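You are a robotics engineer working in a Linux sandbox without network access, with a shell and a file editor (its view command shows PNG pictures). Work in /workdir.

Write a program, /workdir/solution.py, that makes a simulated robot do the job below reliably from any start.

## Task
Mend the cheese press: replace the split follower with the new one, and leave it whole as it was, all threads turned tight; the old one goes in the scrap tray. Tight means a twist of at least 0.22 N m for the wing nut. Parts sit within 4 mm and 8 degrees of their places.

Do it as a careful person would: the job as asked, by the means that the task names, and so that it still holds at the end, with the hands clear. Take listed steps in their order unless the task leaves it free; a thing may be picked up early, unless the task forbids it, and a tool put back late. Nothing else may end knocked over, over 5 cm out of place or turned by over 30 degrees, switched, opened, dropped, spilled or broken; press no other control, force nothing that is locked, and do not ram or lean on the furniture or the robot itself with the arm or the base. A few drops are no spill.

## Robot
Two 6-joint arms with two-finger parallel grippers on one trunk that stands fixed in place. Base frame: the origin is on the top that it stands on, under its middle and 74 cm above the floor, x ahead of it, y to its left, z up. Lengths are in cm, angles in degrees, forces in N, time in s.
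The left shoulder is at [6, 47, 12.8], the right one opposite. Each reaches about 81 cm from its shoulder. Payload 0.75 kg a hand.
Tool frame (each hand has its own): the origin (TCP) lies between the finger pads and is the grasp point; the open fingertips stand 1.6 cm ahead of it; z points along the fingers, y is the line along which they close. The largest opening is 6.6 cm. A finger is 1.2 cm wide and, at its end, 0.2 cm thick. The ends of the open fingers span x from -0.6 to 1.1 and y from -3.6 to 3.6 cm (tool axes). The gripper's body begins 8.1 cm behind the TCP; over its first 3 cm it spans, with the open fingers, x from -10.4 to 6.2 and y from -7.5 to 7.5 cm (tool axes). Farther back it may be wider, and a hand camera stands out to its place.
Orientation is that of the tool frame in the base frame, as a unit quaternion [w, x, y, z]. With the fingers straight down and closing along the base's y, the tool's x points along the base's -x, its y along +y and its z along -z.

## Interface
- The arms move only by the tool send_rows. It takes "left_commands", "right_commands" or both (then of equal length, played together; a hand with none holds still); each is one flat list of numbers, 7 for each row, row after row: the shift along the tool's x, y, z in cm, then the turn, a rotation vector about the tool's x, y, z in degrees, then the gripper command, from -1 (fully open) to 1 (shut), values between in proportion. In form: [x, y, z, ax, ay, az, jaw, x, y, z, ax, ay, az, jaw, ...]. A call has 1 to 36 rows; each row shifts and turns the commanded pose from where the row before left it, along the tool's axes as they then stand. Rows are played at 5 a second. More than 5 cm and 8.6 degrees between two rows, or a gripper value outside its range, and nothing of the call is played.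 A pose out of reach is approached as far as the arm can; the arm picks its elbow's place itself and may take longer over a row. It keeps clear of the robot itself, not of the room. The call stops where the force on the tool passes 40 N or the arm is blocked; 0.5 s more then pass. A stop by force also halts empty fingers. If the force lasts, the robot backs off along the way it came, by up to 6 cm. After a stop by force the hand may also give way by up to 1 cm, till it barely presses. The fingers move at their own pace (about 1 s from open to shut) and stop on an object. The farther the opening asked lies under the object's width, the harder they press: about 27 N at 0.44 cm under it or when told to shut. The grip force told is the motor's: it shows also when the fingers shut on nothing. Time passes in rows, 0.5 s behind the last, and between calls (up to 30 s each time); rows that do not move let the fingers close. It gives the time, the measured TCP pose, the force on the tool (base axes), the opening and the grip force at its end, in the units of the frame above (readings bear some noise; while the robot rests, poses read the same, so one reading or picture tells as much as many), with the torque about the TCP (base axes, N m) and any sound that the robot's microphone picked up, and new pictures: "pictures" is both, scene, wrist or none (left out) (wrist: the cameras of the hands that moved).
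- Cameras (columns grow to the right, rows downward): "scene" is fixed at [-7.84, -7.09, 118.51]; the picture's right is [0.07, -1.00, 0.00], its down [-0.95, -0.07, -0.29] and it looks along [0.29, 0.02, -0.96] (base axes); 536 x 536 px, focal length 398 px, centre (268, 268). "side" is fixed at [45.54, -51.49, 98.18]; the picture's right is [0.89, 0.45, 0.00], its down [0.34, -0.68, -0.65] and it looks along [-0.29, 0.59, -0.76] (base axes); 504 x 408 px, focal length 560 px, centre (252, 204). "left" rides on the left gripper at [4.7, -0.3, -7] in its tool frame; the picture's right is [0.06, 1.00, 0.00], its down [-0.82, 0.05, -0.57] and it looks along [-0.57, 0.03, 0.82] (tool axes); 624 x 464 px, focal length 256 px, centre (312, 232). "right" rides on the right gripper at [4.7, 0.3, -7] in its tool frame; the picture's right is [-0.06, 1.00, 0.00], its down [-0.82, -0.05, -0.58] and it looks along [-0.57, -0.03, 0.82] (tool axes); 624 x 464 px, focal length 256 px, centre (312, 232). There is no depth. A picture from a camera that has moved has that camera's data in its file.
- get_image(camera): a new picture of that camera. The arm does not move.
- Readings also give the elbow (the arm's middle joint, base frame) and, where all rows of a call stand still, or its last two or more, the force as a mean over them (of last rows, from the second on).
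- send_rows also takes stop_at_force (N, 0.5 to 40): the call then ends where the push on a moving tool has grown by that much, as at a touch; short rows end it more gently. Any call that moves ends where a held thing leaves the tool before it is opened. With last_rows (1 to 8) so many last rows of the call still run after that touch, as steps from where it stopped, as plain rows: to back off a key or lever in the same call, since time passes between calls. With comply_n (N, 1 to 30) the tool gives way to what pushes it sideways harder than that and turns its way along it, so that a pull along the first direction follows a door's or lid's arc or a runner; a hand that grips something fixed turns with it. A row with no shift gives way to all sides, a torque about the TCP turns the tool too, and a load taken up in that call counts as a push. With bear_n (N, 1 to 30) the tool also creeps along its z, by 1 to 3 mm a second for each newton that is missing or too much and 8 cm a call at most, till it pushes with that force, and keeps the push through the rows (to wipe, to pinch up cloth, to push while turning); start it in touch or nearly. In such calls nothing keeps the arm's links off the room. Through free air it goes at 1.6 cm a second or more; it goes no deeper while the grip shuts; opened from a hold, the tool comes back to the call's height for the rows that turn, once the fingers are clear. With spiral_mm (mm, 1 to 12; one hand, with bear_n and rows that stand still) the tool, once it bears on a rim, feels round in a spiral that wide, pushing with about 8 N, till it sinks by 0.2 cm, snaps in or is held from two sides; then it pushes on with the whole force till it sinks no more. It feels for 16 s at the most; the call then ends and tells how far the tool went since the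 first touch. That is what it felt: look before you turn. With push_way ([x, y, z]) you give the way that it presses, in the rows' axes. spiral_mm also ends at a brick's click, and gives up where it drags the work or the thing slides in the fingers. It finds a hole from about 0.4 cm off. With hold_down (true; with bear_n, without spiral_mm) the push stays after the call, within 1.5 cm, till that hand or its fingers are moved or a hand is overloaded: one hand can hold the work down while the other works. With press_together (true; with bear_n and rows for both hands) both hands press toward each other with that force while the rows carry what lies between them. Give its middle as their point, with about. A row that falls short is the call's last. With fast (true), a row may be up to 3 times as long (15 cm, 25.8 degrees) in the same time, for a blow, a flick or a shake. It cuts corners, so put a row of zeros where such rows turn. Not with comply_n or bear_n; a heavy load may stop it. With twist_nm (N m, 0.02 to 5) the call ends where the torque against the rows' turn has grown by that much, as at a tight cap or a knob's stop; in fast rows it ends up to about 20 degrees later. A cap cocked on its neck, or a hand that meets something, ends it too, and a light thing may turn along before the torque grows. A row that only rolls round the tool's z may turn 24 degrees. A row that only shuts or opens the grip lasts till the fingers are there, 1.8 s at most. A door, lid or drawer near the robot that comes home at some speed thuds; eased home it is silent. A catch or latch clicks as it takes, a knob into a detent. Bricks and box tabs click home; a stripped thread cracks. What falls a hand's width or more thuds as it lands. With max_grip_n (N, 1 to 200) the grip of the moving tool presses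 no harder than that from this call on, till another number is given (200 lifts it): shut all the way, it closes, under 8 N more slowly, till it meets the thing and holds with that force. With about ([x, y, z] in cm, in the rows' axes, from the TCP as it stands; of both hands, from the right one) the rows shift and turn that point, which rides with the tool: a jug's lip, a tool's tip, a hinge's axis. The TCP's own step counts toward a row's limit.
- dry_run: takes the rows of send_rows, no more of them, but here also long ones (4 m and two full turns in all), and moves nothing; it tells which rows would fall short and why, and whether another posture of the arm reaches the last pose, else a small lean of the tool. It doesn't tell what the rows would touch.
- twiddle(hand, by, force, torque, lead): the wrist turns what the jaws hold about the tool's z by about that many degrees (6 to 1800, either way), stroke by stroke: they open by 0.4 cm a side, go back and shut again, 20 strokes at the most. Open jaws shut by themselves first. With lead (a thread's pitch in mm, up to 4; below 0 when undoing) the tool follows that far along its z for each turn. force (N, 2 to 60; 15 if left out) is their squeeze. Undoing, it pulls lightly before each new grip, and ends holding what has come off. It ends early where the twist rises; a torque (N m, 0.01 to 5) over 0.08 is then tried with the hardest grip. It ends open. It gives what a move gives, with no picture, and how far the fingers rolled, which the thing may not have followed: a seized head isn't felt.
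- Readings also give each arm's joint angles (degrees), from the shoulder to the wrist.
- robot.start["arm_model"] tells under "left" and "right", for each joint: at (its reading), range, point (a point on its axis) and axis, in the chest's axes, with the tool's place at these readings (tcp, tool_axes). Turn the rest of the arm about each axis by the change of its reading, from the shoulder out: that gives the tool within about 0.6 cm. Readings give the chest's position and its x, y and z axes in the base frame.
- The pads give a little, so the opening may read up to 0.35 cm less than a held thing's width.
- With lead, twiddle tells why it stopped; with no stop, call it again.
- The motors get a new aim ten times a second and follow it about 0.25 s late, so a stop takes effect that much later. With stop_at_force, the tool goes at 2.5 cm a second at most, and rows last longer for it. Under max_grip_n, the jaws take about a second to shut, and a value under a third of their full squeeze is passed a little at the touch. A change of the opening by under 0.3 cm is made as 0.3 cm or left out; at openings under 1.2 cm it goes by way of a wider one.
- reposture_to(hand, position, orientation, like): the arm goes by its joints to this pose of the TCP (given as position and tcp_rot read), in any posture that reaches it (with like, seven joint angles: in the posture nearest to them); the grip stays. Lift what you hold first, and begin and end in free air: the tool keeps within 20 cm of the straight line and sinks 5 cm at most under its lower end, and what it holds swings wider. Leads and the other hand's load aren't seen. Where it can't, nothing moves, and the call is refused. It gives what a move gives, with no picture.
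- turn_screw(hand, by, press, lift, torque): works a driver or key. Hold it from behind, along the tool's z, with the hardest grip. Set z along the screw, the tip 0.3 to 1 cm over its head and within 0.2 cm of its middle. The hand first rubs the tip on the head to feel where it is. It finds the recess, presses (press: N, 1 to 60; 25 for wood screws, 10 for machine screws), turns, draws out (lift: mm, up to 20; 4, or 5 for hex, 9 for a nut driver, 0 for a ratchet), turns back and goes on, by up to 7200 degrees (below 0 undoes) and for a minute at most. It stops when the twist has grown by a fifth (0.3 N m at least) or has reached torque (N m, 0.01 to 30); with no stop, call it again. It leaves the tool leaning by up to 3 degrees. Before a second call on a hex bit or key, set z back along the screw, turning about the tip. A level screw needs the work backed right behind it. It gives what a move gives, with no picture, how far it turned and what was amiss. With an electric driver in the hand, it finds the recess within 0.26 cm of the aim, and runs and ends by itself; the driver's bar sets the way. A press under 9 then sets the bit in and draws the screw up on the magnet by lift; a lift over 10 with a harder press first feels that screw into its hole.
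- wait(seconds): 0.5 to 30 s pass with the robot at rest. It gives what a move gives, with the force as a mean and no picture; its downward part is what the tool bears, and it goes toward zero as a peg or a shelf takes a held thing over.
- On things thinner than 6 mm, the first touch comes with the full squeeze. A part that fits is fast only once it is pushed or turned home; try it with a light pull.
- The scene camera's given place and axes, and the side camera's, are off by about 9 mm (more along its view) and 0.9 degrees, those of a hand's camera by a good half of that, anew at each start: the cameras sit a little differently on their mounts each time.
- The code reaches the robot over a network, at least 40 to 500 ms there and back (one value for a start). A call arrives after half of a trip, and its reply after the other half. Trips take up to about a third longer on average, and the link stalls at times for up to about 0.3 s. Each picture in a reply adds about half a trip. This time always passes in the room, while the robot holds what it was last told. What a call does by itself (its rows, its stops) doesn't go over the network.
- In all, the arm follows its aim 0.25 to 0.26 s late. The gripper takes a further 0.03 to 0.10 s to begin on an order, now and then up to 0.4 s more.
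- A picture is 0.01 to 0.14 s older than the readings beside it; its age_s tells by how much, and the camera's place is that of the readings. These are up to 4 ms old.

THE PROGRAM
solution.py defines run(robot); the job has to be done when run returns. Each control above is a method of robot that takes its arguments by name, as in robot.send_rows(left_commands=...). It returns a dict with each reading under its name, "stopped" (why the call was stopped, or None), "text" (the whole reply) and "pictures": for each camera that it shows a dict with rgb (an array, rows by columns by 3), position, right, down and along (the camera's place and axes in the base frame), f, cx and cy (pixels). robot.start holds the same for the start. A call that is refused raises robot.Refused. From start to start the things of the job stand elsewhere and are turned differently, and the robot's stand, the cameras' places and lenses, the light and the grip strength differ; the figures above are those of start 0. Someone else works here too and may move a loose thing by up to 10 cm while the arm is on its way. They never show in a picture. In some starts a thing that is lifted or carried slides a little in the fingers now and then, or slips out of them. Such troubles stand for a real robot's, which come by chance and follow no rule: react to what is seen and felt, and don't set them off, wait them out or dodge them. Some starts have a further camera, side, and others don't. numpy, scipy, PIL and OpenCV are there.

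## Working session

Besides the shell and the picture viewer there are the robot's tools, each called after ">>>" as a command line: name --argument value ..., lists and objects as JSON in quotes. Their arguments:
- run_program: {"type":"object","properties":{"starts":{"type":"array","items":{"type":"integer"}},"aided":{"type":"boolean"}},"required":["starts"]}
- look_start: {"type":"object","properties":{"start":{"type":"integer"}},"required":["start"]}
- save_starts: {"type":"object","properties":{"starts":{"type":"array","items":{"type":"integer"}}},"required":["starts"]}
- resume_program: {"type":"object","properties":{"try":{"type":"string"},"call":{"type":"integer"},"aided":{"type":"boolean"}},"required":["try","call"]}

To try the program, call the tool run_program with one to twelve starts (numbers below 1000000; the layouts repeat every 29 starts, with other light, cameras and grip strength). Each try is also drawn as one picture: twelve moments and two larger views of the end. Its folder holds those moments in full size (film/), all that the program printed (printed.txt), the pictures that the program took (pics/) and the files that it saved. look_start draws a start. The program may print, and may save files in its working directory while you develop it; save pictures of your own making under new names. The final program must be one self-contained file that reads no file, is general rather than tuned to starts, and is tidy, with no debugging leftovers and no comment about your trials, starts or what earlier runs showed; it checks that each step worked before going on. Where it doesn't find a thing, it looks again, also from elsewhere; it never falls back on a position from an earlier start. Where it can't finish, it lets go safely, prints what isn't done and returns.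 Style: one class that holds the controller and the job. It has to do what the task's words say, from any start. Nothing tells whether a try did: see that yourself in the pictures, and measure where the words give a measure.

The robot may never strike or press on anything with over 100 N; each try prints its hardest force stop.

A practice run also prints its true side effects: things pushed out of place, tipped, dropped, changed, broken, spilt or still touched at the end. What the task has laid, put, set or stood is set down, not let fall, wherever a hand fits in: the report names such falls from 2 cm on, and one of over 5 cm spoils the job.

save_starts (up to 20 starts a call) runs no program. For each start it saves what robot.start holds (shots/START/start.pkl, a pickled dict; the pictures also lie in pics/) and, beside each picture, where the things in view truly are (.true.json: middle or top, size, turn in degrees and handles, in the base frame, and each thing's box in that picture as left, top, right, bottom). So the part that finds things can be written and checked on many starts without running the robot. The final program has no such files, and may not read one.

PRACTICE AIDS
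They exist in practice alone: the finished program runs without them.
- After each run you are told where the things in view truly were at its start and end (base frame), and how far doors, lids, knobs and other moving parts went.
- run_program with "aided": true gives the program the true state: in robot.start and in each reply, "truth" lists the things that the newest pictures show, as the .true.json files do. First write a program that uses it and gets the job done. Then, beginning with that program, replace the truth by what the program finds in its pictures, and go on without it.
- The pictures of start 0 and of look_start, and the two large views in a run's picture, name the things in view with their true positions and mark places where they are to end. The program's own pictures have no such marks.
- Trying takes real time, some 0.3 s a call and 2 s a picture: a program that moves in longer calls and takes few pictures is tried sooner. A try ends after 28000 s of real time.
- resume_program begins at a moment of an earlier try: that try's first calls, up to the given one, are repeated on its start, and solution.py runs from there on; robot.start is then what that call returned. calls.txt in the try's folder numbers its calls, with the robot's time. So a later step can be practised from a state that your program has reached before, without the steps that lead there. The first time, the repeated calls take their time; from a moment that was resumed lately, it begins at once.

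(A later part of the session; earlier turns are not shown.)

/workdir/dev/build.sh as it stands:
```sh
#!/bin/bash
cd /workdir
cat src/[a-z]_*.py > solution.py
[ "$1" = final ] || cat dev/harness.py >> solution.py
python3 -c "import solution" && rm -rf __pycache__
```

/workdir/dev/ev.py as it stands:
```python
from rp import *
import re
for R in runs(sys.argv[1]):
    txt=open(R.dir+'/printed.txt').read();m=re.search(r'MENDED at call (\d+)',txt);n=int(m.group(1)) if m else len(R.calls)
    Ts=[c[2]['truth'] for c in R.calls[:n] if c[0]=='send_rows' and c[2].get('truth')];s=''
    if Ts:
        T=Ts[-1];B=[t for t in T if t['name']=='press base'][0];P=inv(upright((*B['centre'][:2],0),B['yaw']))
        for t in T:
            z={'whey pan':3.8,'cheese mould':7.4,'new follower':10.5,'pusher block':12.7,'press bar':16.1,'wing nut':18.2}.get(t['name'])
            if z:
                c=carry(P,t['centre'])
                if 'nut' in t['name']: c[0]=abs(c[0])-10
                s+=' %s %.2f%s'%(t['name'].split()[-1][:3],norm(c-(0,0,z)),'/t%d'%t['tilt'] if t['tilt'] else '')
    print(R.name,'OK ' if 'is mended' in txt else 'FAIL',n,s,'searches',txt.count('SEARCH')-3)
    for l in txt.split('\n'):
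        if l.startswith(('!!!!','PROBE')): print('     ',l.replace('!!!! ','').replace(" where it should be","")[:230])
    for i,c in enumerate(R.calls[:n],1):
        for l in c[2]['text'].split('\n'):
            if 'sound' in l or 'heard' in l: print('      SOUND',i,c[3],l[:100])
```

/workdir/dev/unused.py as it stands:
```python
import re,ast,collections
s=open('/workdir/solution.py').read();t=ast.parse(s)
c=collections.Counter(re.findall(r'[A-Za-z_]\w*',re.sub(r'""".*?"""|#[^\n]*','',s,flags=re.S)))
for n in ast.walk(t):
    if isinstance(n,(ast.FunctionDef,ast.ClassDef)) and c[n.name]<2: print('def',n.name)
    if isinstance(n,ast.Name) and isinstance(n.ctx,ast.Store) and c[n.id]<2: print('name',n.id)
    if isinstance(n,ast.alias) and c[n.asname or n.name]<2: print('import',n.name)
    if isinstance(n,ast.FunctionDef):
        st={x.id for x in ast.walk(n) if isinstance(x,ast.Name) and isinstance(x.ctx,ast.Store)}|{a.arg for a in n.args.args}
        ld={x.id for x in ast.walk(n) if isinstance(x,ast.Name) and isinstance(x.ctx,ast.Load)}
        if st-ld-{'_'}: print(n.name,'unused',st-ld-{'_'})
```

>>> run_program --starts '[2035,133,1061,1064,1087,1044,142,128,1019,1027,1025,2009]' --aided true

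```text
start 2035: the program ran to its end; ended at 1213 s after 629 calls; force stops 0; side effects: none; picture: runs/043_start2035/film.png
truly, at the start (base frame, cm): press base middle [18.2, -12.9, 9.3], turned -108.0 degrees; whey pan middle [18.2, -12.9, 3.8], turned -108.0 degrees; cheese mould middle [18.2, -12.9, 7.4], turned -108.0 degrees; new follower middle [2.8, 29.4, 1.6], turned 27.0 degrees; pusher block middle [18.2, -12.9, 12.7], turned -108.0 degrees; press bar middle [18.2, -12.9, 16.1], turned -108.0 degrees; wing nut middle [21.4, -3.4, 18.2], turned -108.0 degrees; wing nut middle [15.1, -22.4, 18.2], turned -108.0 degrees; split follower middle [18.2, -12.9, 10.5], turned -108.0 degrees; scrap top [21.0, 23.0, 0.4], turned -90.0 degrees; scrap tray middle [21.0, 23.0, 1.3], turned -90.0 degrees; leaflet middle [48.9, 12.5, 13.3], turned -82.0 degrees
truly, at the end (base frame, cm): press base middle [18.2, -12.9, 9.3], turned -108.0 degrees; whey pan middle [18.2, -12.9, 3.8], turned -108.0 degrees; cheese mould middle [18.2, -12.9, 7.4], turned -108.0 degrees; new follower middle [18.2, -12.9, 10.5], turned 162.0 degrees; pusher block middle [18.2, -12.8, 12.7], turned -105.0 degrees; press bar middle [18.3, -13.0, 16.1], turned -108.0 degrees; wing nut middle [21.3, -3.4, 18.2], turned 21.0 degrees; wing nut middle [15.1, -22.4, 18.2], turned 17.0 degrees; split follower middle [21.1, 23.0, 2.0], turned -142.0 degrees; scrap top [21.0, 23.0, 0.4], turned -90.0 degrees; scrap tray middle [21.0, 23.0, 1.3], turned -90.0 degrees

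start 133: the program ran to its end; ended at 1111 s after 582 calls; force stops 0; side effects: none; picture: runs/043_start133/film.png
truly, at the start (base frame, cm): press base middle [19.6, 8.3, 9.3], turned 77.0 degrees; whey pan middle [19.6, 8.3, 3.8], turned 77.0 degrees; cheese mould middle [19.6, 8.3, 7.4], turned 77.0 degrees; new follower middle [25.0, -16.5, 1.6], turned 36.0 degrees; pusher block middle [19.6, 8.3, 12.7], turned 77.0 degrees; press bar middle [19.6, 8.3, 16.1], turned 77.0 degrees; wing nut middle [17.3, -1.4, 18.2], turned 77.0 degrees; wing nut middle [21.8, 18.0, 18.2], turned 77.0 degrees; split follower middle [19.6, 8.3, 10.5], turned 77.0 degrees; scrap top [4.0, -18.0, 0.4], turned 90.0 degrees; scrap tray middle [4.0, -18.0, 1.3], turned 90.0 degrees
truly, at the end (base frame, cm): press base middle [19.5, 8.3, 9.3], turned 77.0 degrees; whey pan middle [19.5, 8.3, 3.8], turned 77.0 degrees; cheese mould middle [19.4, 8.2, 7.4], turned 78.0 degrees; new follower middle [19.4, 8.3, 10.5], turned 27.0 degrees; pusher block middle [19.4, 8.2, 12.7], turned 62.0 degrees; press bar middle [19.4, 8.3, 16.1], turned 77.0 degrees; wing nut middle [17.3, -1.4, 18.2], turned 149.0 degrees; wing nut middle [21.7, 18.1, 18.2], turned -66.0 degrees; split follower middle [5.2, -18.4, 2.0], turned 139.0 degrees; scrap top [4.0, -18.0, 0.4], turned 90.0 degrees

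start 1061: the program ran to its end; ended at 1095 s after 604 calls; force stops 0; side effects: none; picture: runs/043_start1061/film.png
truly, at the start (base frame, cm): press base middle [19.6, 8.3, 9.3], turned 77.0 degrees; whey pan middle [19.6, 8.3, 3.8], turned 77.0 degrees; cheese mould middle [19.6, 8.3, 7.4], turned 77.0 degrees; new follower middle [25.0, -16.5, 1.6], turned 36.0 degrees; pusher block middle [19.6, 8.3, 12.7], turned 77.0 degrees; press bar middle [19.6, 8.3, 16.1], turned 77.0 degrees; wing nut middle [17.3, -1.4, 18.2], turned 77.0 degrees; wing nut middle [21.8, 18.0, 18.2], turned 77.0 degrees; split follower middle [19.6, 8.3, 10.5], turned 77.0 degrees; scrap top [4.0, -18.0, 0.4], turned 90.0 degrees
truly, at the end (base frame, cm): press base middle [19.5, 8.4, 9.3], turned 77.0 degrees; whey pan middle [19.5, 8.4, 3.8], turned 77.0 degrees; cheese mould middle [19.5, 8.4, 7.4], turned 77.0 degrees; new follower middle [19.5, 8.4, 10.5], turned 22.0 degrees; pusher block middle [19.6, 8.4, 12.7], turned 76.0 degrees; press bar middle [19.5, 8.4, 16.1], turned 77.0 degrees; wing nut middle [17.3, -1.3, 18.2], turned 152.0 degrees; wing nut middle [21.7, 18.2, 18.2], turned -69.0 degrees; split follower middle [3.8, -18.7, 2.0], turned 143.0 degrees; scrap top [4.0, -18.0, 0.4], turned 90.0 degrees

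start 1064: the program ran to its end; ended at 1310 s after 663 calls; force stops 0; side effects: none; picture: runs/043_start1064/film.png
truly, at the start (base frame, cm): press base middle [15.8, 20.2, 9.3], turned 108.0 degrees; whey pan middle [15.8, 20.2, 3.8], turned 108.0 degrees; cheese mould middle [15.8, 20.2, 7.4], turned 108.0 degrees; new follower middle [20.1, -14.4, 1.6], turned -85.0 degrees; pusher block middle [15.8, 20.2, 12.7], turned 108.0 degrees; press bar middle [15.8, 20.2, 16.1], turned 108.0 degrees; wing nut middle [18.9, 10.7, 18.2], turned 108.0 degrees; wing nut middle [12.6, 29.7, 18.2], turned 108.0 degrees; split follower middle [15.8, 20.2, 10.5], turned 108.0 degrees; scrap top [4.0, -18.0, 0.4], turned 90.0 degrees
truly, at the end (base frame, cm): press base middle [15.8, 20.2, 9.3], turned 109.0 degrees; whey pan middle [15.8, 20.2, 3.8], turned 109.0 degrees; cheese mould middle [15.7, 20.3, 7.4], turned 109.0 degrees; new follower middle [15.7, 20.3, 10.5], turned -114.0 degrees; pusher block middle [15.7, 20.2, 12.7], turned -140.0 degrees; press bar middle [15.8, 20.2, 16.1], turned 109.0 degrees; wing nut middle [19.0, 10.8, 18.2], turned -72.0 degrees; wing nut middle [12.6, 29.7, 18.2], turned -106.0 degrees; split follower middle [4.1, -18.2, 2.0], turned 120.0 degrees; scrap top [4.0, -18.0, 0.4], turned 90.0 degrees

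start 1087: the program ran to its end; ended at 1385 s after 628 calls; force stops 0; side effects: none; picture: runs/043_start1087/film.png
truly, at the start (base frame, cm): press base middle [17.6, -7.7, 9.3], turned -96.0 degrees; whey pan middle [17.6, -7.7, 3.8], turned -96.0 degrees; cheese mould middle [17.6, -7.7, 7.4], turned -96.0 degrees; new follower middle [4.0, 25.2, 1.6], turned 31.0 degrees; pusher block middle [17.6, -7.7, 12.7], turned -96.0 degrees; press bar middle [17.6, -7.7, 16.1], turned -96.0 degrees; wing nut middle [18.5, 2.2, 18.2], turned -96.0 degrees; wing nut middle [16.6, -17.7, 18.2], turned -96.0 degrees; split follower middle [17.6, -7.7, 10.5], turned -96.0 degrees; scrap top [21.0, 23.0, 0.4], turned -90.0 degrees; leaflet middle [44.6, -2.9, 13.3], turned -84.0 degrees; scrap tray middle [21.0, 23.0, 1.3], turned -90.0 degrees
truly, at the end (base frame, cm): press base middle [17.6, -7.6, 9.3], turned -95.0 degrees; whey pan middle [17.6, -7.6, 3.8], turned -95.0 degrees; cheese mould middle [17.6, -7.6, 7.4], turned -95.0 degrees; new follower middle [17.6, -7.6, 10.5], turned 77.0 degrees; pusher block middle [17.7, -7.7, 12.7], turned -108.0 degrees; press bar middle [17.6, -7.5, 16.1], turned -95.0 degrees; wing nut middle [18.5, 2.3, 18.2], turned 118.0 degrees; wing nut middle [16.8, -17.6, 18.2], turned -23.0 degrees; split follower middle [21.0, 23.1, 2.0], turned -90.0 degrees; scrap top [21.0, 23.0, 0.4], turned -90.0 degrees; scrap tray middle [21.0, 23.0, 1.3], turned -90.0 degrees

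start 1044: the program ran to its end; ended at 1183 s after 599 calls; force stops 0; side effects: none; picture: runs/043_start1044/film.png
truly, at the start (base frame, cm): press base middle [10.6, 21.1, 9.3], turned 28.0 degrees; whey pan middle [10.6, 21.1, 3.8], turned 28.0 degrees; cheese mould middle [10.6, 21.1, 7.4], turned 28.0 degrees; new follower middle [25.0, -5.3, 1.6], turned -116.0 degrees; pusher block middle [10.6, 21.1, 12.7], turned 28.0 degrees; press bar middle [10.6, 21.1, 16.1], turned 28.0 degrees; wing nut middle [1.8, 16.3, 18.2], turned 28.0 degrees; wing nut middle [19.4, 25.8, 18.2], turned 28.0 degrees; split follower middle [10.6, 21.1, 10.5], turned 28.0 degrees; scrap top [4.0, -18.0, 0.4], turned 90.0 degrees
truly, at the end (base frame, cm): press base middle [10.3, 21.4, 9.3], turned 27.0 degrees; whey pan middle [10.3, 21.4, 3.8], turned 28.0 degrees; cheese mould middle [10.4, 21.4, 7.4], turned 28.0 degrees; new follower middle [10.4, 21.4, 10.5], turned -162.0 degrees; pusher block middle [10.3, 21.5, 12.7], turned 29.0 degrees; press bar middle [10.5, 21.4, 16.1], turned 28.0 degrees; wing nut middle [1.5, 16.8, 18.2], turned -58.0 degrees; wing nut middle [19.2, 26.0, 18.2], turned 112.0 degrees; split follower middle [4.0, -18.0, 2.0], turned 165.0 degrees; scrap top [4.0, -18.0, 0.4], turned 90.0 degrees

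start 142: the program ran to its end; ended at 1099 s after 612 calls; force stops 0; side effects: none; picture: runs/043_start142/film.png
truly, at the start (base frame, cm): press base middle [19.3, -5.4, 9.3], turned -111.0 degrees; whey pan middle [19.3, -5.4, 3.8], turned -111.0 degrees; cheese mould middle [19.3, -5.4, 7.4], turned -111.0 degrees; new follower middle [2.4, 19.4, 1.6], turned 58.0 degrees; pusher block middle [19.3, -5.4, 12.7], turned -111.0 degrees; press bar middle [19.3, -5.4, 16.1], turned -111.0 degrees; wing nut middle [22.8, 4.0, 18.2], turned -111.0 degrees; wing nut middle [15.7, -14.7, 18.2], turned -111.0 degrees; split follower middle [19.3, -5.4, 10.5], turned -111.0 degrees; scrap top [21.0, 23.0, 0.4], turned -90.0 degrees; scrap tray middle [21.0, 23.0, 1.3], turned -90.0 degrees; leaflet middle [49.0, 10.1, 13.3], turned -85.0 degrees
truly, at the end (base frame, cm): press base middle [19.3, -5.4, 9.3], turned -110.0 degrees; whey pan middle [19.3, -5.4, 3.8], turned -110.0 degrees; cheese mould middle [19.3, -5.4, 7.4], turned -110.0 degrees; new follower middle [19.3, -5.3, 10.5], turned 103.0 degrees; pusher block middle [19.3, -5.3, 12.7], turned -109.0 degrees; press bar middle [19.3, -5.5, 16.1], turned -111.0 degrees; wing nut middle [22.8, 4.0, 18.2], turned -36.0 degrees; wing nut middle [15.8, -14.7, 18.2], turned -8.0 degrees; split follower middle [21.2, 22.9, 2.0], turned -91.0 degrees; scrap top [21.0, 23.0, 0.4], turned -90.0 degrees; scrap tray middle [21.0, 23.0, 1.3], turned -90.0 degrees

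start 128: the program ran to its end; ended at 1093 s after 608 calls; force stops 0; side effects: none; picture: runs/043_start128/film.png
truly, at the start (base frame, cm): press base middle [19.0, -6.1, 9.3], turned -71.0 degrees; whey pan middle [19.0, -6.1, 3.8], turned -71.0 degrees; cheese mould middle [19.0, -6.1, 7.4], turned -71.0 degrees; new follower middle [1.8, 20.3, 1.6], turned 123.0 degrees; pusher block middle [19.0, -6.1, 12.7], turned -71.0 degrees; press bar middle [19.0, -6.1, 16.1], turned -71.0 degrees; wing nut middle [15.6, 3.3, 18.2], turned -71.0 degrees; wing nut middle [22.3, -15.5, 18.2], turned -71.0 degrees; split follower middle [19.0, -6.1, 10.5], turned -71.0 degrees; scrap top [21.0, 23.0, 0.4], turned -90.0 degrees; leaflet middle [46.5, 5.5, 13.3], turned -84.0 degrees; scrap tray middle [21.0, 23.0, 1.3], turned -90.0 degrees
truly, at the end (base frame, cm): press base middle [19.0, -6.1, 9.3], turned -70.0 degrees; whey pan middle [19.0, -6.1, 3.8], turned -70.0 degrees; cheese mould middle [19.0, -6.1, 7.4], turned -70.0 degrees; new follower middle [19.0, -6.0, 10.5], turned 138.0 degrees; pusher block middle [18.9, -6.1, 12.7], turned -59.0 degrees; press bar middle [19.0, -6.2, 16.1], turned -70.0 degrees; wing nut middle [15.6, 3.3, 18.2], turned 78.0 degrees; wing nut middle [22.4, -15.5, 18.2], turned 55.0 degrees; split follower middle [21.1, 23.0, 2.0], turned -29.0 degrees; scrap top [21.0, 23.0, 0.4], turned -90.0 degrees; scrap tray middle [21.0, 23.0, 1.3], turned -90.0 degrees

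start 1019: the program ran to its end; ended at 1049 s after 586 calls; force stops 0; side effects: none; picture: runs/043_start1019/film.png
truly, at the start (base frame, cm): press base middle [17.8, -5.9, 9.3], turned -88.0 degrees; whey pan middle [17.8, -5.9, 3.8], turned -88.0 degrees; cheese mould middle [17.8, -5.9, 7.4], turned -88.0 degrees; new follower middle [4.4, 28.4, 1.6], turned 64.0 degrees; pusher block middle [17.8, -5.9, 12.7], turned -88.0 degrees; press bar middle [17.8, -5.9, 16.1], turned -88.0 degrees; wing nut middle [17.5, 4.1, 18.2], turned -88.0 degrees; wing nut middle [18.1, -15.9, 18.2], turned -88.0 degrees; split follower middle [17.8, -5.9, 10.5], turned -88.0 degrees; scrap top [21.0, 23.0, 0.4], turned -90.0 degrees; leaflet middle [45.7, 3.3, 13.3], turned -94.0 degrees; scrap tray middle [21.0, 23.0, 1.3], turned -90.0 degrees
truly, at the end (base frame, cm): press base middle [17.9, -5.8, 9.3], turned -88.0 degrees; whey pan middle [17.9, -5.8, 3.8], turned -88.0 degrees; cheese mould middle [17.9, -5.8, 7.4], turned -88.0 degrees; new follower middle [17.8, -5.8, 10.5], turned 128.0 degrees; pusher block middle [17.9, -5.8, 12.7], turned -91.0 degrees; press bar middle [18.0, -5.8, 16.1], turned -88.0 degrees; wing nut middle [17.5, 4.2, 18.2], turned 89.0 degrees; wing nut middle [18.3, -15.8, 18.2], turned 51.0 degrees; split follower middle [21.1, 23.0, 2.0], turned -90.0 degrees; scrap top [21.0, 23.0, 0.4], turned -90.0 degrees; scrap tray middle [21.0, 23.0, 1.3], turned -90.0 degrees

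start 1027: the program ran to its end; ended at 1055 s after 583 calls; force stops 0; side effects: none; picture: runs/043_start1027/film.png
truly, at the start (base frame, cm): press base middle [19.0, -6.1, 9.3], turned -71.0 degrees; whey pan middle [19.0, -6.1, 3.8], turned -71.0 degrees; cheese mould middle [19.0, -6.1, 7.4], turned -71.0 degrees; new follower middle [1.8, 20.3, 1.6], turned 123.0 degrees; pusher block middle [19.0, -6.1, 12.7], turned -71.0 degrees; press bar middle [19.0, -6.1, 16.1], turned -71.0 degrees; wing nut middle [15.6, 3.3, 18.2], turned -71.0 degrees; wing nut middle [22.3, -15.5, 18.2], turned -71.0 degrees; split follower middle [19.0, -6.1, 10.5], turned -71.0 degrees; scrap top [21.0, 23.0, 0.4], turned -90.0 degrees; leaflet middle [46.5, 5.5, 13.3], turned -84.0 degrees; scrap tray middle [21.0, 23.0, 1.3], turned -90.0 degrees
truly, at the end (base frame, cm): press base middle [18.9, -6.1, 9.3], turned -70.0 degrees; whey pan middle [19.0, -6.1, 3.8], turned -70.0 degrees; cheese mould middle [19.0, -6.0, 7.4], turned -70.0 degrees; new follower middle [19.0, -6.1, 10.5], turned 137.0 degrees; pusher block middle [18.9, -6.0, 12.7], turned -80.0 degrees; press bar middle [19.1, -6.1, 16.1], turned -71.0 degrees; wing nut middle [15.6, 3.4, 18.2], turned 82.0 degrees; wing nut middle [22.3, -15.5, 18.2], turned 47.0 degrees; split follower middle [21.2, 22.9, 2.0], turned -25.0 degrees; scrap top [21.0, 23.0, 0.4], turned -90.0 degrees; scrap tray middle [21.0, 23.0, 1.3], turned -90.0 degrees

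start 1025: the program ran to its end; ended at 1076 s after 598 calls; force stops 0; side effects: none; picture: runs/043_start1025/film.png
truly, at the start (base frame, cm): press base middle [1.3, -20.8, 9.3], turned -98.0 degrees; whey pan middle [1.3, -20.8, 3.8], turned -98.0 degrees; cheese mould middle [1.3, -20.8, 7.4], turned -98.0 degrees; new follower middle [-16.8, 10.6, 1.6], turned 40.0 degrees; pusher block middle [1.3, -20.8, 12.7], turned -98.0 degrees; press bar middle [1.3, -20.8, 16.1], turned -98.0 degrees; wing nut middle [2.6, -10.9, 18.2], turned -98.0 degrees; wing nut middle [0.0, -30.7, 18.2], turned -98.0 degrees; split follower middle [1.3, -20.8, 10.5], turned -98.0 degrees; scrap top [1.0, 23.0, 0.4], turned -90.0 degrees; leaflet middle [24.8, 19.2, 13.3], turned -94.0 degrees
truly, at the end (base frame, cm): press base middle [1.3, -21.0, 9.3], turned -97.0 degrees; whey pan middle [1.3, -20.9, 3.8], turned -97.0 degrees; cheese mould middle [1.3, -21.0, 7.4], turned -97.0 degrees; new follower middle [1.3, -21.1, 10.5], turned -124.0 degrees; pusher block middle [1.3, -21.0, 12.7], turned -90.0 degrees; press bar middle [1.3, -21.1, 16.1], turned -97.0 degrees; wing nut middle [2.6, -11.0, 18.2], turned 79.0 degrees; wing nut middle [0.1, -30.9, 18.2], turned 35.0 degrees; split follower middle [-0.1, 23.7, 2.0], turned 134.0 degrees; scrap top [1.0, 23.0, 0.4], turned -90.0 degrees; leaflet middle [24.8, 19.2, 13.3], turned -94.0 degrees

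start 2009: the program ran to its end; ended at 1019 s after 575 calls; force stops 0; side effects: none; picture: runs/043_start2009/film.png
truly, at the start (base frame, cm): press base middle [9.8, 20.5, 9.3], turned 26.0 degrees; whey pan middle [9.8, 20.5, 3.8], turned 26.0 degrees; cheese mould middle [9.8, 20.5, 7.4], turned 26.0 degrees; new follower middle [20.4, -2.0, 1.6], turned 10.0 degrees; pusher block middle [9.8, 20.5, 12.7], turned 26.0 degrees; press bar middle [9.8, 20.5, 16.1], turned 26.0 degrees; wing nut middle [0.7, 16.2, 18.2], turned 26.0 degrees; wing nut middle [18.8, 24.8, 18.2], turned 26.0 degrees; split follower middle [9.8, 20.5, 10.5], turned 26.0 degrees; scrap top [4.0, -18.0, 0.4], turned 90.0 degrees
truly, at the end (base frame, cm): press base middle [9.6, 20.7, 9.3], turned 25.0 degrees; whey pan middle [9.6, 20.7, 3.8], turned 25.0 degrees; cheese mould middle [9.6, 20.7, 7.4], turned 25.0 degrees; new follower middle [9.6, 20.7, 10.5], turned -67.0 degrees; pusher block middle [9.6, 20.7, 12.7], turned 31.0 degrees; press bar middle [9.7, 20.8, 16.1], turned 25.0 degrees; wing nut middle [0.5, 16.5, 18.2], turned 99.0 degrees; wing nut middle [18.7, 24.9, 18.2], turned 108.0 degrees; split follower middle [2.8, -19.6, 2.0], turned 121.0 degrees; scrap top [4.0, -18.0, 0.4], turned 90.0 degrees
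```

```bash
cd /workdir/dev; export OMP_NUM_THREADS=1; python3 ev.py '043*' | cut -c1-200; sed -i "s/<'030'/<'043'/" q2.py; python3 q2.py | tail -8; cd ..; rm -rf src_bak_043; cp -r src src_bak_043; dev/build.sh final; python3 dev/unused.py; diff dev/final_040.py solution.py; cp solution.py dev/final_044.py
```

```text
043_start128 OK  608  pan 0.00 mou 0.00 fol 0.10 blo 0.10 bar 0.10 nut 0.02 nut 0.02 searches 5
      Setback 327 the bar isn't seen
043_start133 OK  582  pan 0.00 mou 0.14 fol 0.10 blo 0.14 bar 0.10 nut 0.07 nut 0.07 searches 3
043_start142 OK  612  pan 0.00 mou 0.00 fol 0.10 blo 0.10 bar 0.10 nut 0.08 nut 0.13 searches 8
      Setback 307 the block isn't seen
043_start1019 OK  586  pan 0.00 mou 0.00 fol 0.10 blo 0.00 bar 0.10 nut 0.05 nut 0.05 searches 1
043_start1025 OK  598  pan 0.10 mou 0.00 fol 0.10 blo 0.00 bar 0.10 nut 0.11 nut 0.03 searches 6
043_start1027 OK  583  pan 0.10 mou 0.14 fol 0.10 blo 0.10 bar 0.20 nut 0.16 nut 0.02 searches 1
043_start1044 OK  599  pan 0.00 mou 0.10 fol 0.10 blo 0.10 bar 0.20 nut 0.13 nut 0.06 searches 6
043_start1061 OK  604  pan 0.00 mou 0.00 fol 0.00 blo 0.10 bar 0.00 nut 0.07 nut 0.07 searches 5
043_start1064 OK  663  pan 0.00 mou 0.14 fol 0.14 blo 0.10 bar 0.00 nut 0.08 nut 0.07 searches 23
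      Setback 233 the block slipped out of the fingers
      SOUND 233 bring/put/reach/travel heard: thud
043_start1087 OK  628  pan 0.00 mou 0.00 fol 0.00 blo 0.14 bar 0.10/t180 nut 0.07 nut 0.08 searches 81
      Setback 332 the bar slipped out of the fingers
      Setback 403 the first nut isn't seen
      SOUND 332 put/insert/reach/travel heard: thud, thud
043_start2009 OK  575  pan 0.00 mou 0.00 fol 0.00 blo 0.00 bar 0.14 nut 0.05 nut 0.05 searches 4
043_start2035 OK  629  pan 0.00 mou 0.00 fol 0.00 blo 0.10 bar 0.14 nut 0.01 nut 0.01 searches 12
      Setback 259 the split follower slipped out of the fingers
      Setback 276 the split follower slipped out of the fingers
      SOUND 259 bring/put/reach/travel heard: thud
5
043_start1064 459 bring/put bar 0.31 0.77 [ 0.49 -0.41  0.02]
043_start2009 260 bring/take split follower 0.09 0.67 [-1.84  1.03 -0.03]
def __init__
656,658c656,659
<         """How much of a thing's outline was found: of the edges across its length or of those
<         along it, whichever is less. Things count for little if their colours are wrong, but the
<         fingers, and what lies toppled between them, may be seen against anything."""
---
>         """How much of a thing's outline was found: of the edges across its length or of those along it,
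>         whichever is less. The held bar counts as a whole, as its end may not show against the table.
>         Things count for little if their colours are wrong, but the fingers, and what lies toppled
>         between them, may be seen against anything."""
666,669c667,670
<         overall = (found @ weights).sum() / (weights.sum() + 2)
<         exempt = name in HANDS or self.nodes[name].parent in HANDS and self.toppled(name)
<         return min(*(found @ weights + 1.5 * overall) / (weights.sum(0) + 1.5),
<                    1 if exempt else 2.2 * likeness(view, edges, edges.pixel[None], 2.5)[0])
---
>         overall, held = (found @ weights).sum() / (weights.sum() + 2), self.nodes[name].parent in HANDS
>         shares = [overall] if held and name == "bar" else (found @ weights + 1.5 * overall) / (weights.sum(0) + 1.5)
>         exempt = name in HANDS or held and self.toppled(name)
>         return min(*shares, 1 if exempt else 2.2 * likeness(view, edges, edges.pixel[None], 2.5)[0])
1439c1440,1443
<             self.sight(hand, name)
---
>             if parent:
>                 self.sight(hand, name)
>             else:  # in the hand's shadow, wood may not show against the table
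>                 self.recognise(self.picture(hand), [name])
```

```bash
cd /workdir; grep -B7 -A6 "SEARCH 459" runs/043_start1064/printed.txt | sed 's/  */ /g' | cut -c1-250; cmp solution.py dev/final_044.py && tail -3 solution.py
```

```text
 FIT 456 bring/put {'bar': 0.53, 'base': 0.73, 'block': 0.49, 'left': 0.73, 'mould': 0.63, 'new fo': 0.99} | bar [0.26 0.08 0.22] y-0.4 | base [ 0.37 -0.19 -0.05] y-0.4 | block [ 0.35 -0.13 0.02] | mould [ 0.33 -0.14 0.03] | new follower [ 0.46 -0.22
 FIT 456 bring/put/refit {'bar': 0.6, 'base': 0.8, 'block': 0.78, 'left': 0.76, 'mould': 0.66, 'new fo': 0.99} | bar [ 0.3 -0.04 0.2 ] y-0.4 | base [ 0.35 -0.18 -0.05] y-0.5 | block [ 0.33 -0.13 0.02] | mould [ 0.32 -0.14 0.03] | new follower [ 0.45 
 SEARCH 456 bring/put/search_nearby bar 0.57 | bar [0.26 0.06 0.21] y-0.4 | base [ 0.37 -0.19 -0.05] y-0.4
457 t901 bring/put/grip l 2 [16.2 19.81 17.05] F [-0.7 3.7 -1.6] Tz -0.04 w 5.62 
458 t902 bring/put/rise/move l 5 [16.27 19.6 20.23] F [-1.6 2.7 -3.2] Tz 0.01 w 5.62 
 FIT 459 bring/put {'bar': 0.12, 'base': 0.75, 'block': 0.68, 'left': 1.0, 'mould': 0.64, 'new fo': 0.97, 'pan': 0.17, 'split ': 0.93, 'tray': 0.82} | bar [0.32 0.1 0.02] y-0.5 | base [ 0.34 -0.14 -0.05] y-0.5 | block [ 0.31 -0.08 0.01] | mould [ 0.2
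 FIT 459 bring/put/refit {'bar': 0.31, 'base': 0.77, 'block': 0.68, 'left': 1.0, 'mould': 0.62, 'new fo': 0.97, 'pan': 0.17, 'split ': 0.93, 'tray': 0.79} | bar [ 0.4 -0.12 0.03] y-0.6 | base [ 0.33 -0.13 -0.05] y-0.5 | block [ 0.31 -0.08 0.01] | mou
 SEARCH 459 bring/put/search_nearby bar 0.77 | bar [ 0.49 -0.41 0.02] y-0.7 | base [ 0.34 -0.14 -0.05] y-0.5
TAKE 459 first nut ('left', 0, 0) (0, 0) to base [10. 0. 17.75] tilt 0
460 t912 bring/take/grip l 2 [16.29 19.52 20.31] F [ 0.3 -2.1 1.2] Tz 0.01 w 4.42 
461 t916 bring/take/reach/travel l 17 [24.17 40.18 8.68] F [-0.5 -0.6 2.1] Tz 0.0 w 4.42 
 FIT 462 bring/take {'base': 0.4, 'first ': 0.88, 'left': 1.0, 'pan': 0.4, 'second': 0.72} | base [ 0.3 -0.12 -0.05] y-0.3 | first nut [ 0.49 -0.01 0.02] y0.5 | second nut [0.4 0.04 0.02] y-0.3
463 t918 bring/take/move l 4 [24.34 40.12 4.67] F [-3.7 0. 1.8] Tz -0.01 w 4.42 
 FIT 464 bring/take {'base': 0.57, 'first ': 0.82, 'left': 1.0, 'second': 0.6} | base [ 0.25 -0.11 -0.05] y-0.2 | first nut [ 0.5 -0.02 0.02] y0.4 | second nut [0.44 0.03 0.02] y-0.0

def run(robot):
    PressMender(robot).mend()
```

>>> run_program --starts '[2037,2038,2039,2040,2041,2042,2043,2044,2045,2046,2047,2048]' --aided false

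```text
start 2037: the program ran to its end; ended at 1246 s after 580 calls; force stops 0; side effects: none; picture: runs/044_start2037/film.png
truly, at the start (base frame, cm): press base middle [12.0, 20.8, 9.3], turned 48.0 degrees; whey pan middle [12.0, 20.8, 3.8], turned 48.0 degrees; cheese mould middle [12.0, 20.8, 7.4], turned 48.0 degrees; new follower middle [23.5, -6.5, 1.6], turned 6.0 degrees; pusher block middle [12.0, 20.8, 12.7], turned 48.0 degrees; press bar middle [12.0, 20.8, 16.1], turned 48.0 degrees; wing nut middle [5.3, 13.4, 18.2], turned 48.0 degrees; wing nut middle [18.7, 28.2, 18.2], turned 48.0 degrees; split follower middle [12.0, 20.8, 10.5], turned 48.0 degrees; scrap top [4.0, -18.0, 0.4], turned 90.0 degrees
truly, at the end (base frame, cm): press base middle [12.1, 21.1, 9.3], turned 48.0 degrees; whey pan middle [12.1, 21.1, 3.8], turned 48.0 degrees; cheese mould middle [12.1, 21.1, 7.4], turned 48.0 degrees; new follower middle [12.0, 21.1, 10.5], turned -20.0 degrees; pusher block middle [12.1, 21.2, 12.7], turned 45.0 degrees; press bar middle [12.0, 21.1, 16.1], turned 48.0 degrees; wing nut middle [5.4, 13.7, 18.2], turned -124.0 degrees; wing nut middle [18.8, 28.6, 18.2], turned 122.0 degrees; split follower middle [3.0, -18.6, 2.0], turned 135.0 degrees; scrap top [4.0, -18.0, 0.4], turned 90.0 degrees
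The press is mended.

start 2038: the program ran to its end; ended at 1073 s after 582 calls; force stops 0; side effects: none; picture: runs/044_start2038/film.png
truly, at the start (base frame, cm): press base middle [9.8, 20.5, 9.3], turned 26.0 degrees; whey pan middle [9.8, 20.5, 3.8], turned 26.0 degrees; cheese mould middle [9.8, 20.5, 7.4], turned 26.0 degrees; new follower middle [20.4, -2.0, 1.6], turned 10.0 degrees; pusher block middle [9.8, 20.5, 12.7], turned 26.0 degrees; press bar middle [9.8, 20.5, 16.1], turned 26.0 degrees; wing nut middle [0.7, 16.2, 18.2], turned 26.0 degrees; wing nut middle [18.8, 24.8, 18.2], turned 26.0 degrees; split follower middle [9.8, 20.5, 10.5], turned 26.0 degrees; scrap top [4.0, -18.0, 0.4], turned 90.0 degrees
truly, at the end (base frame, cm): press base middle [9.7, 20.7, 9.3], turned 25.0 degrees; whey pan middle [9.7, 20.7, 3.8], turned 25.0 degrees; cheese mould middle [9.7, 20.6, 7.4], turned 25.0 degrees; new follower middle [9.7, 20.6, 10.5], turned -65.0 degrees; pusher block middle [9.6, 20.6, 12.7], turned 16.0 degrees; press bar middle [9.6, 20.6, 16.1], turned 25.0 degrees; wing nut middle [0.7, 16.4, 18.2], turned 109.0 degrees; wing nut middle [18.7, 24.9, 18.2], turned 107.0 degrees; split follower middle [3.8, -18.2, 2.0], turned 145.0 degrees; scrap top [4.0, -18.0, 0.4], turned 90.0 degrees
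Setback: the split follower slipped out of the fingers.
The press is mended.

start 2039: the program ran to its end; ended at 1002 s after 579 calls; force stops 0; side effects: none; picture: runs/044_start2039/film.png
truly, at the start (base frame, cm): press base middle [16.5, 10.5, 9.3], turned 89.0 degrees; whey pan middle [16.5, 10.5, 3.8], turned 89.0 degrees; cheese mould middle [16.5, 10.5, 7.4], turned 89.0 degrees; new follower middle [25.0, -14.1, 1.6], turned 83.0 degrees; pusher block middle [16.5, 10.5, 12.7], turned 89.0 degrees; press bar middle [16.5, 10.5, 16.1], turned 89.0 degrees; wing nut middle [16.4, 0.5, 18.2], turned 89.0 degrees; wing nut middle [16.7, 20.5, 18.2], turned 89.0 degrees; split follower middle [16.5, 10.5, 10.5], turned 89.0 degrees; scrap top [4.0, -18.0, 0.4], turned 90.0 degrees
truly, at the end (base frame, cm): press base middle [16.5, 10.6, 9.3], turned 90.0 degrees; whey pan middle [16.5, 10.6, 3.8], turned 90.0 degrees; cheese mould middle [16.5, 10.4, 7.4], turned 90.0 degrees; new follower middle [16.4, 10.6, 10.5], turned 83.0 degrees; pusher block middle [16.5, 10.6, 12.7], turned 120.0 degrees; press bar middle [16.5, 10.5, 16.1], turned 90.0 degrees; wing nut middle [16.4, 0.6, 18.2], turned -25.0 degrees; wing nut middle [16.5, 20.6, 18.2], turned -113.0 degrees; split follower middle [3.0, -19.1, 2.0], turned 135.0 degrees; scrap top [4.0, -18.0, 0.4], turned 90.0 degrees
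The press is mended.

start 2040: the program ran to its end; ended at 1191 s after 608 calls; force stops 0; side effects: none; picture: runs/044_start2040/film.png
truly, at the start (base frame, cm): press base middle [1.3, -20.8, 9.3], turned -98.0 degrees; whey pan middle [1.3, -20.8, 3.8], turned -98.0 degrees; cheese mould middle [1.3, -20.8, 7.4], turned -98.0 degrees; new follower middle [-16.8, 10.6, 1.6], turned 40.0 degrees; pusher block middle [1.3, -20.8, 12.7], turned -98.0 degrees; press bar middle [1.3, -20.8, 16.1], turned -98.0 degrees; wing nut middle [2.6, -10.9, 18.2], turned -98.0 degrees; wing nut middle [0.0, -30.7, 18.2], turned -98.0 degrees; split follower middle [1.3, -20.8, 10.5], turned -98.0 degrees; scrap top [1.0, 23.0, 0.4], turned -90.0 degrees; leaflet middle [24.8, 19.2, 13.3], turned -94.0 degrees
truly, at the end (base frame, cm): press base middle [1.3, -20.9, 9.3], turned -97.0 degrees; whey pan middle [1.3, -20.9, 3.8], turned -97.0 degrees; cheese mould middle [1.3, -20.9, 7.4], turned -97.0 degrees; new follower middle [1.3, -20.9, 10.5], turned -142.0 degrees; pusher block middle [1.3, -21.0, 12.7], turned -89.0 degrees; press bar middle [1.4, -21.0, 16.1], turned -98.0 degrees; wing nut middle [2.6, -11.0, 18.2], turned 81.0 degrees; wing nut middle [0.0, -30.8, 18.2], turned 42.0 degrees; split follower middle [1.0, 23.1, 2.0], turned 75.0 degrees; scrap top [1.0, 23.0, 0.4], turned -90.0 degrees; leaflet middle [24.8, 19.2, 13.3], turned -94.0 degrees
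Setback: the new follower isn't seen where it should be.
The press is mended.

start 2041: the program ran to its end; ended at 1006 s after 579 calls; force stops 0; side effects: none; picture: runs/044_start2041/film.png
truly, at the start (base frame, cm): press base middle [12.2, 21.6, 9.3], turned 125.0 degrees; whey pan middle [12.2, 21.6, 3.8], turned 125.0 degrees; cheese mould middle [12.2, 21.6, 7.4], turned 125.0 degrees; new follower middle [14.4, -2.1, 1.6], turned 178.0 degrees; pusher block middle [12.2, 21.6, 12.7], turned 125.0 degrees; press bar middle [12.2, 21.6, 16.1], turned 125.0 degrees; wing nut middle [17.9, 13.4, 18.2], turned 125.0 degrees; wing nut middle [6.5, 29.8, 18.2], turned 125.0 degrees; split follower middle [12.2, 21.6, 10.5], turned 125.0 degrees; scrap top [4.0, -18.0, 0.4], turned 90.0 degrees
truly, at the end (base frame, cm): press base middle [12.1, 21.7, 9.3], turned 125.0 degrees; whey pan middle [12.1, 21.7, 3.8], turned 125.0 degrees; cheese mould middle [12.1, 21.7, 7.4], turned 125.0 degrees; new follower middle [12.0, 21.7, 10.5], turned 117.0 degrees; pusher block middle [12.0, 21.7, 12.7], turned 135.0 degrees; press bar middle [12.0, 21.7, 16.1], turned 125.0 degrees; wing nut middle [17.8, 13.5, 18.2], turned -72.0 degrees; wing nut middle [6.3, 29.9, 18.2], turned -152.0 degrees; split follower middle [4.0, -18.1, 2.0], turned -104.0 degrees; scrap top [4.0, -18.0, 0.4], turned 90.0 degrees
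The press is mended.

start 2042: the program ran to its end; ended at 1071 s after 602 calls; force stops 0; side effects: none; picture: runs/044_start2042/film.png
truly, at the start (base frame, cm): press base middle [19.0, -6.1, 9.3], turned -71.0 degrees; whey pan middle [19.0, -6.1, 3.8], turned -71.0 degrees; cheese mould middle [19.0, -6.1, 7.4], turned -71.0 degrees; new follower middle [1.8, 20.3, 1.6], turned 123.0 degrees; pusher block middle [19.0, -6.1, 12.7], turned -71.0 degrees; press bar middle [19.0, -6.1, 16.1], turned -71.0 degrees; wing nut middle [15.6, 3.3, 18.2], turned -71.0 degrees; wing nut middle [22.3, -15.5, 18.2], turned -71.0 degrees; split follower middle [19.0, -6.1, 10.5], turned -71.0 degrees; scrap top [21.0, 23.0, 0.4], turned -90.0 degrees; leaflet middle [46.5, 5.5, 13.3], turned -84.0 degrees; scrap tray middle [21.0, 23.0, 1.3], turned -90.0 degrees
truly, at the end (base frame, cm): press base middle [19.0, -6.1, 9.3], turned -70.0 degrees; whey pan middle [19.0, -6.1, 3.8], turned -70.0 degrees; cheese mould middle [19.0, -6.0, 7.4], turned -70.0 degrees; new follower middle [19.0, -6.0, 10.5], turned 138.0 degrees; pusher block middle [19.0, -6.1, 12.7], turned -59.0 degrees; press bar middle [19.1, -6.2, 16.1], turned -70.0 degrees; wing nut middle [15.7, 3.4, 18.2], turned 40.0 degrees; wing nut middle [22.4, -15.5, 18.2], turned 52.0 degrees; split follower middle [21.1, 23.0, 2.0], turned -29.0 degrees; scrap top [21.0, 23.0, 0.4], turned -90.0 degrees; scrap tray middle [21.0, 23.0, 1.3], turned -90.0 degrees
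The press is mended.

start 2043: the program ran to its end; ended at 1102 s after 588 calls; force stops 0; side effects: none; picture: runs/044_start2043/film.png
truly, at the start (base frame, cm): press base middle [10.7, 22.0, 9.3], turned 148.0 degrees; whey pan middle [10.7, 22.0, 3.8], turned 148.0 degrees; cheese mould middle [10.7, 22.0, 7.4], turned 148.0 degrees; new follower middle [16.8, -3.5, 1.6], turned -32.0 degrees; pusher block middle [10.7, 22.0, 12.7], turned 148.0 degrees; press bar middle [10.7, 22.0, 16.1], turned 148.0 degrees; wing nut middle [19.2, 16.6, 18.2], turned 148.0 degrees; wing nut middle [2.2, 27.3, 18.2], turned 148.0 degrees; split follower middle [10.7, 22.0, 10.5], turned 148.0 degrees; scrap top [9.0, -23.0, 0.4], turned 90.0 degrees
truly, at the end (base frame, cm): press base middle [10.7, 22.2, 9.3], turned 148.0 degrees; whey pan middle [10.7, 22.1, 3.8], turned 148.0 degrees; cheese mould middle [10.7, 22.1, 7.4], turned 148.0 degrees; new follower middle [10.6, 22.1, 10.5], turned -62.0 degrees; pusher block middle [10.7, 22.0, 12.7], turned 149.0 degrees; press bar middle [10.6, 22.1, 16.1], turned 147.0 degrees; wing nut middle [19.1, 16.8, 18.2], turned -68.0 degrees; wing nut middle [2.2, 27.5, 18.2], turned -138.0 degrees; split follower middle [9.0, -23.0, 2.0], turned -150.0 degrees; scrap top [9.0, -23.0, 0.4], turned 90.0 degrees; scrap tray middle [9.0, -23.0, 1.3], turned 90.0 degrees
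Setback: the split follower isn't seen where it should be.
The press is mended.

start 2044: the program ran to its end; ended at 1069 s after 608 calls; force stops 0; side effects: none; picture: runs/044_start2044/film.png
truly, at the start (base frame, cm): press base middle [17.6, -7.7, 9.3], turned -96.0 degrees; whey pan middle [17.6, -7.7, 3.8], turned -96.0 degrees; cheese mould middle [17.6, -7.7, 7.4], turned -96.0 degrees; new follower middle [4.0, 25.2, 1.6], turned 31.0 degrees; pusher block middle [17.6, -7.7, 12.7], turned -96.0 degrees; press bar middle [17.6, -7.7, 16.1], turned -96.0 degrees; wing nut middle [18.5, 2.2, 18.2], turned -96.0 degrees; wing nut middle [16.6, -17.7, 18.2], turned -96.0 degrees; split follower middle [17.6, -7.7, 10.5], turned -96.0 degrees; scrap top [21.0, 23.0, 0.4], turned -90.0 degrees; leaflet middle [44.6, -2.9, 13.3], turned -84.0 degrees; scrap tray middle [21.0, 23.0, 1.3], turned -90.0 degrees
truly, at the end (base frame, cm): press base middle [17.7, -7.7, 9.3], turned -95.0 degrees; whey pan middle [17.7, -7.7, 3.8], turned -95.0 degrees; cheese mould middle [17.7, -7.7, 7.4], turned -95.0 degrees; new follower middle [17.6, -7.7, 10.5], turned 77.0 degrees; pusher block middle [17.7, -7.7, 12.7], turned -105.0 degrees; press bar middle [17.7, -7.7, 16.1], turned -95.0 degrees; wing nut middle [18.6, 2.3, 18.2], turned 111.0 degrees; wing nut middle [16.8, -17.7, 18.2], turned 17.0 degrees; split follower middle [21.2, 23.1, 2.0], turned -90.0 degrees; scrap top [21.0, 23.0, 0.4], turned -90.0 degrees; scrap tray middle [21.0, 23.0, 1.3], turned -90.0 degrees
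The press is mended.

start 2045: the program ran to its end; ended at 1046 s after 599 calls; force stops 0; side effects: none; picture: runs/044_start2045/film.png
truly, at the start (base frame, cm): press base middle [11.2, 22.1, 9.3], turned 158.0 degrees; whey pan middle [11.2, 22.1, 3.8], turned 158.0 degrees; cheese mould middle [11.2, 22.1, 7.4], turned 158.0 degrees; new follower middle [25.2, -22.9, 1.6], turned -75.0 degrees; pusher block middle [11.2, 22.1, 12.7], turned 158.0 degrees; press bar middle [11.2, 22.1, 16.1], turned 158.0 degrees; wing nut middle [20.5, 18.4, 18.2], turned 158.0 degrees; wing nut middle [2.0, 25.9, 18.2], turned 158.0 degrees; split follower middle [11.2, 22.1, 10.5], turned 158.0 degrees; scrap top [4.0, -18.0, 0.4], turned 90.0 degrees
truly, at the end (base frame, cm): press base middle [11.3, 22.3, 9.3], turned 158.0 degrees; whey pan middle [11.3, 22.3, 3.8], turned 158.0 degrees; cheese mould middle [11.3, 22.3, 7.4], turned 158.0 degrees; new follower middle [11.2, 22.3, 10.5], turned -90.0 degrees; pusher block middle [11.3, 22.2, 12.7], turned 148.0 degrees; press bar middle [11.2, 22.4, 16.1], turned 158.0 degrees; wing nut middle [20.6, 18.6, 18.2], turned -66.0 degrees; wing nut middle [2.0, 26.0, 18.2], turned -156.0 degrees; split follower middle [4.2, -18.0, 2.0], turned -168.0 degrees; scrap top [4.0, -18.0, 0.4], turned 90.0 degrees
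The press is mended.

start 2046: the program ran to its end; ended at 1285 s after 596 calls; force stops 0; side effects: none; picture: runs/044_start2046/film.png
truly, at the start (base frame, cm): press base middle [16.1, 21.6, 9.3], turned 80.0 degrees; whey pan middle [16.1, 21.6, 3.8], turned 80.0 degrees; cheese mould middle [16.1, 21.6, 7.4], turned 80.0 degrees; new follower middle [29.3, -25.3, 1.6], turned 151.0 degrees; pusher block middle [16.1, 21.6, 12.7], turned 80.0 degrees; press bar middle [16.1, 21.6, 16.1], turned 80.0 degrees; wing nut middle [14.4, 11.8, 18.2], turned 80.0 degrees; wing nut middle [17.8, 31.5, 18.2], turned 80.0 degrees; split follower middle [16.1, 21.6, 10.5], turned 80.0 degrees; scrap top [9.0, -23.0, 0.4], turned 90.0 degrees
truly, at the end (base frame, cm): press base middle [16.0, 21.6, 9.3], turned 81.0 degrees; whey pan middle [16.0, 21.6, 3.8], turned 81.0 degrees; cheese mould middle [16.0, 21.6, 7.4], turned 81.0 degrees; new follower middle [16.0, 21.7, 10.5], turned 93.0 degrees; pusher block middle [16.0, 21.6, 12.7], turned 92.0 degrees; press bar middle [16.0, 21.6, 16.1], turned 81.0 degrees; wing nut middle [14.4, 11.7, 18.2], turned -107.0 degrees; wing nut middle [17.6, 31.5, 18.2], turned 128.0 degrees; split follower middle [10.1, -23.4, 2.0], turned -150.0 degrees; scrap top [9.0, -23.0, 0.4], turned 90.0 degrees; scrap tray middle [9.0, -23.0, 1.3], turned 90.0 degrees
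The press is mended.

start 2047: the program ran to its end; ended at 1076 s after 573 calls; force stops 0; side effects: none; picture: runs/044_start2047/film.png
truly, at the start (base frame, cm): press base middle [19.6, 8.3, 9.3], turned 77.0 degrees; whey pan middle [19.6, 8.3, 3.8], turned 77.0 degrees; cheese mould middle [19.6, 8.3, 7.4], turned 77.0 degrees; new follower middle [25.0, -16.5, 1.6], turned 36.0 degrees; pusher block middle [19.6, 8.3, 12.7], turned 77.0 degrees; press bar middle [19.6, 8.3, 16.1], turned 77.0 degrees; wing nut middle [17.3, -1.4, 18.2], turned 77.0 degrees; wing nut middle [21.8, 18.0, 18.2], turned 77.0 degrees; split follower middle [19.6, 8.3, 10.5], turned 77.0 degrees; scrap top [4.0, -18.0, 0.4], turned 90.0 degrees; scrap tray middle [4.0, -18.0, 1.3], turned 90.0 degrees
truly, at the end (base frame, cm): press base middle [19.5, 8.3, 9.3], turned 77.0 degrees; whey pan middle [19.5, 8.3, 3.8], turned 77.0 degrees; cheese mould middle [19.5, 8.4, 7.4], turned 77.0 degrees; new follower middle [19.5, 8.5, 10.5], turned 22.0 degrees; pusher block middle [19.4, 8.4, 12.7], turned 78.0 degrees; press bar middle [19.5, 8.3, 16.1], turned 77.0 degrees; wing nut middle [17.3, -1.4, 18.2], turned 121.0 degrees; wing nut middle [21.7, 18.1, 18.2], turned 113.0 degrees; split follower middle [4.0, -18.2, 2.0], turned 136.0 degrees; scrap top [4.0, -18.0, 0.4], turned 90.0 degrees
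The press is mended.

start 2048: the program ran to its end; ended at 1192 s after 595 calls; force stops 0; side effects: none; picture: runs/044_start2048/film.png
truly, at the start (base frame, cm): press base middle [22.8, 19.4, 9.3], turned 104.0 degrees; whey pan middle [22.8, 19.4, 3.8], turned 104.0 degrees; cheese mould middle [22.8, 19.4, 7.4], turned 104.0 degrees; new follower middle [26.9, -7.9, 1.6], turned 86.0 degrees; pusher block middle [22.8, 19.4, 12.7], turned 104.0 degrees; press bar middle [22.8, 19.4, 16.1], turned 104.0 degrees; wing nut middle [25.2, 9.7, 18.2], turned 104.0 degrees; wing nut middle [20.4, 29.1, 18.2], turned 104.0 degrees; split follower middle [22.8, 19.4, 10.5], turned 104.0 degrees; scrap top [9.0, -18.0, 0.4], turned 90.0 degrees
truly, at the end (base frame, cm): press base middle [22.8, 19.5, 9.3], turned 104.0 degrees; whey pan middle [22.8, 19.4, 3.8], turned 104.0 degrees; cheese mould middle [22.8, 19.4, 7.4], turned 104.0 degrees; new follower middle [22.8, 19.5, 10.5], turned 57.0 degrees; pusher block middle [22.8, 19.4, 12.7], turned 105.0 degrees; press bar middle [22.9, 19.4, 16.1], turned 104.0 degrees; wing nut middle [25.2, 9.8, 18.2], turned -59.0 degrees; wing nut middle [20.3, 29.1, 18.2], turned -120.0 degrees; split follower middle [9.0, -18.2, 2.0], turned 180.0 degrees; scrap top [9.0, -18.0, 0.4], turned 90.0 degrees
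The press is mended.
```

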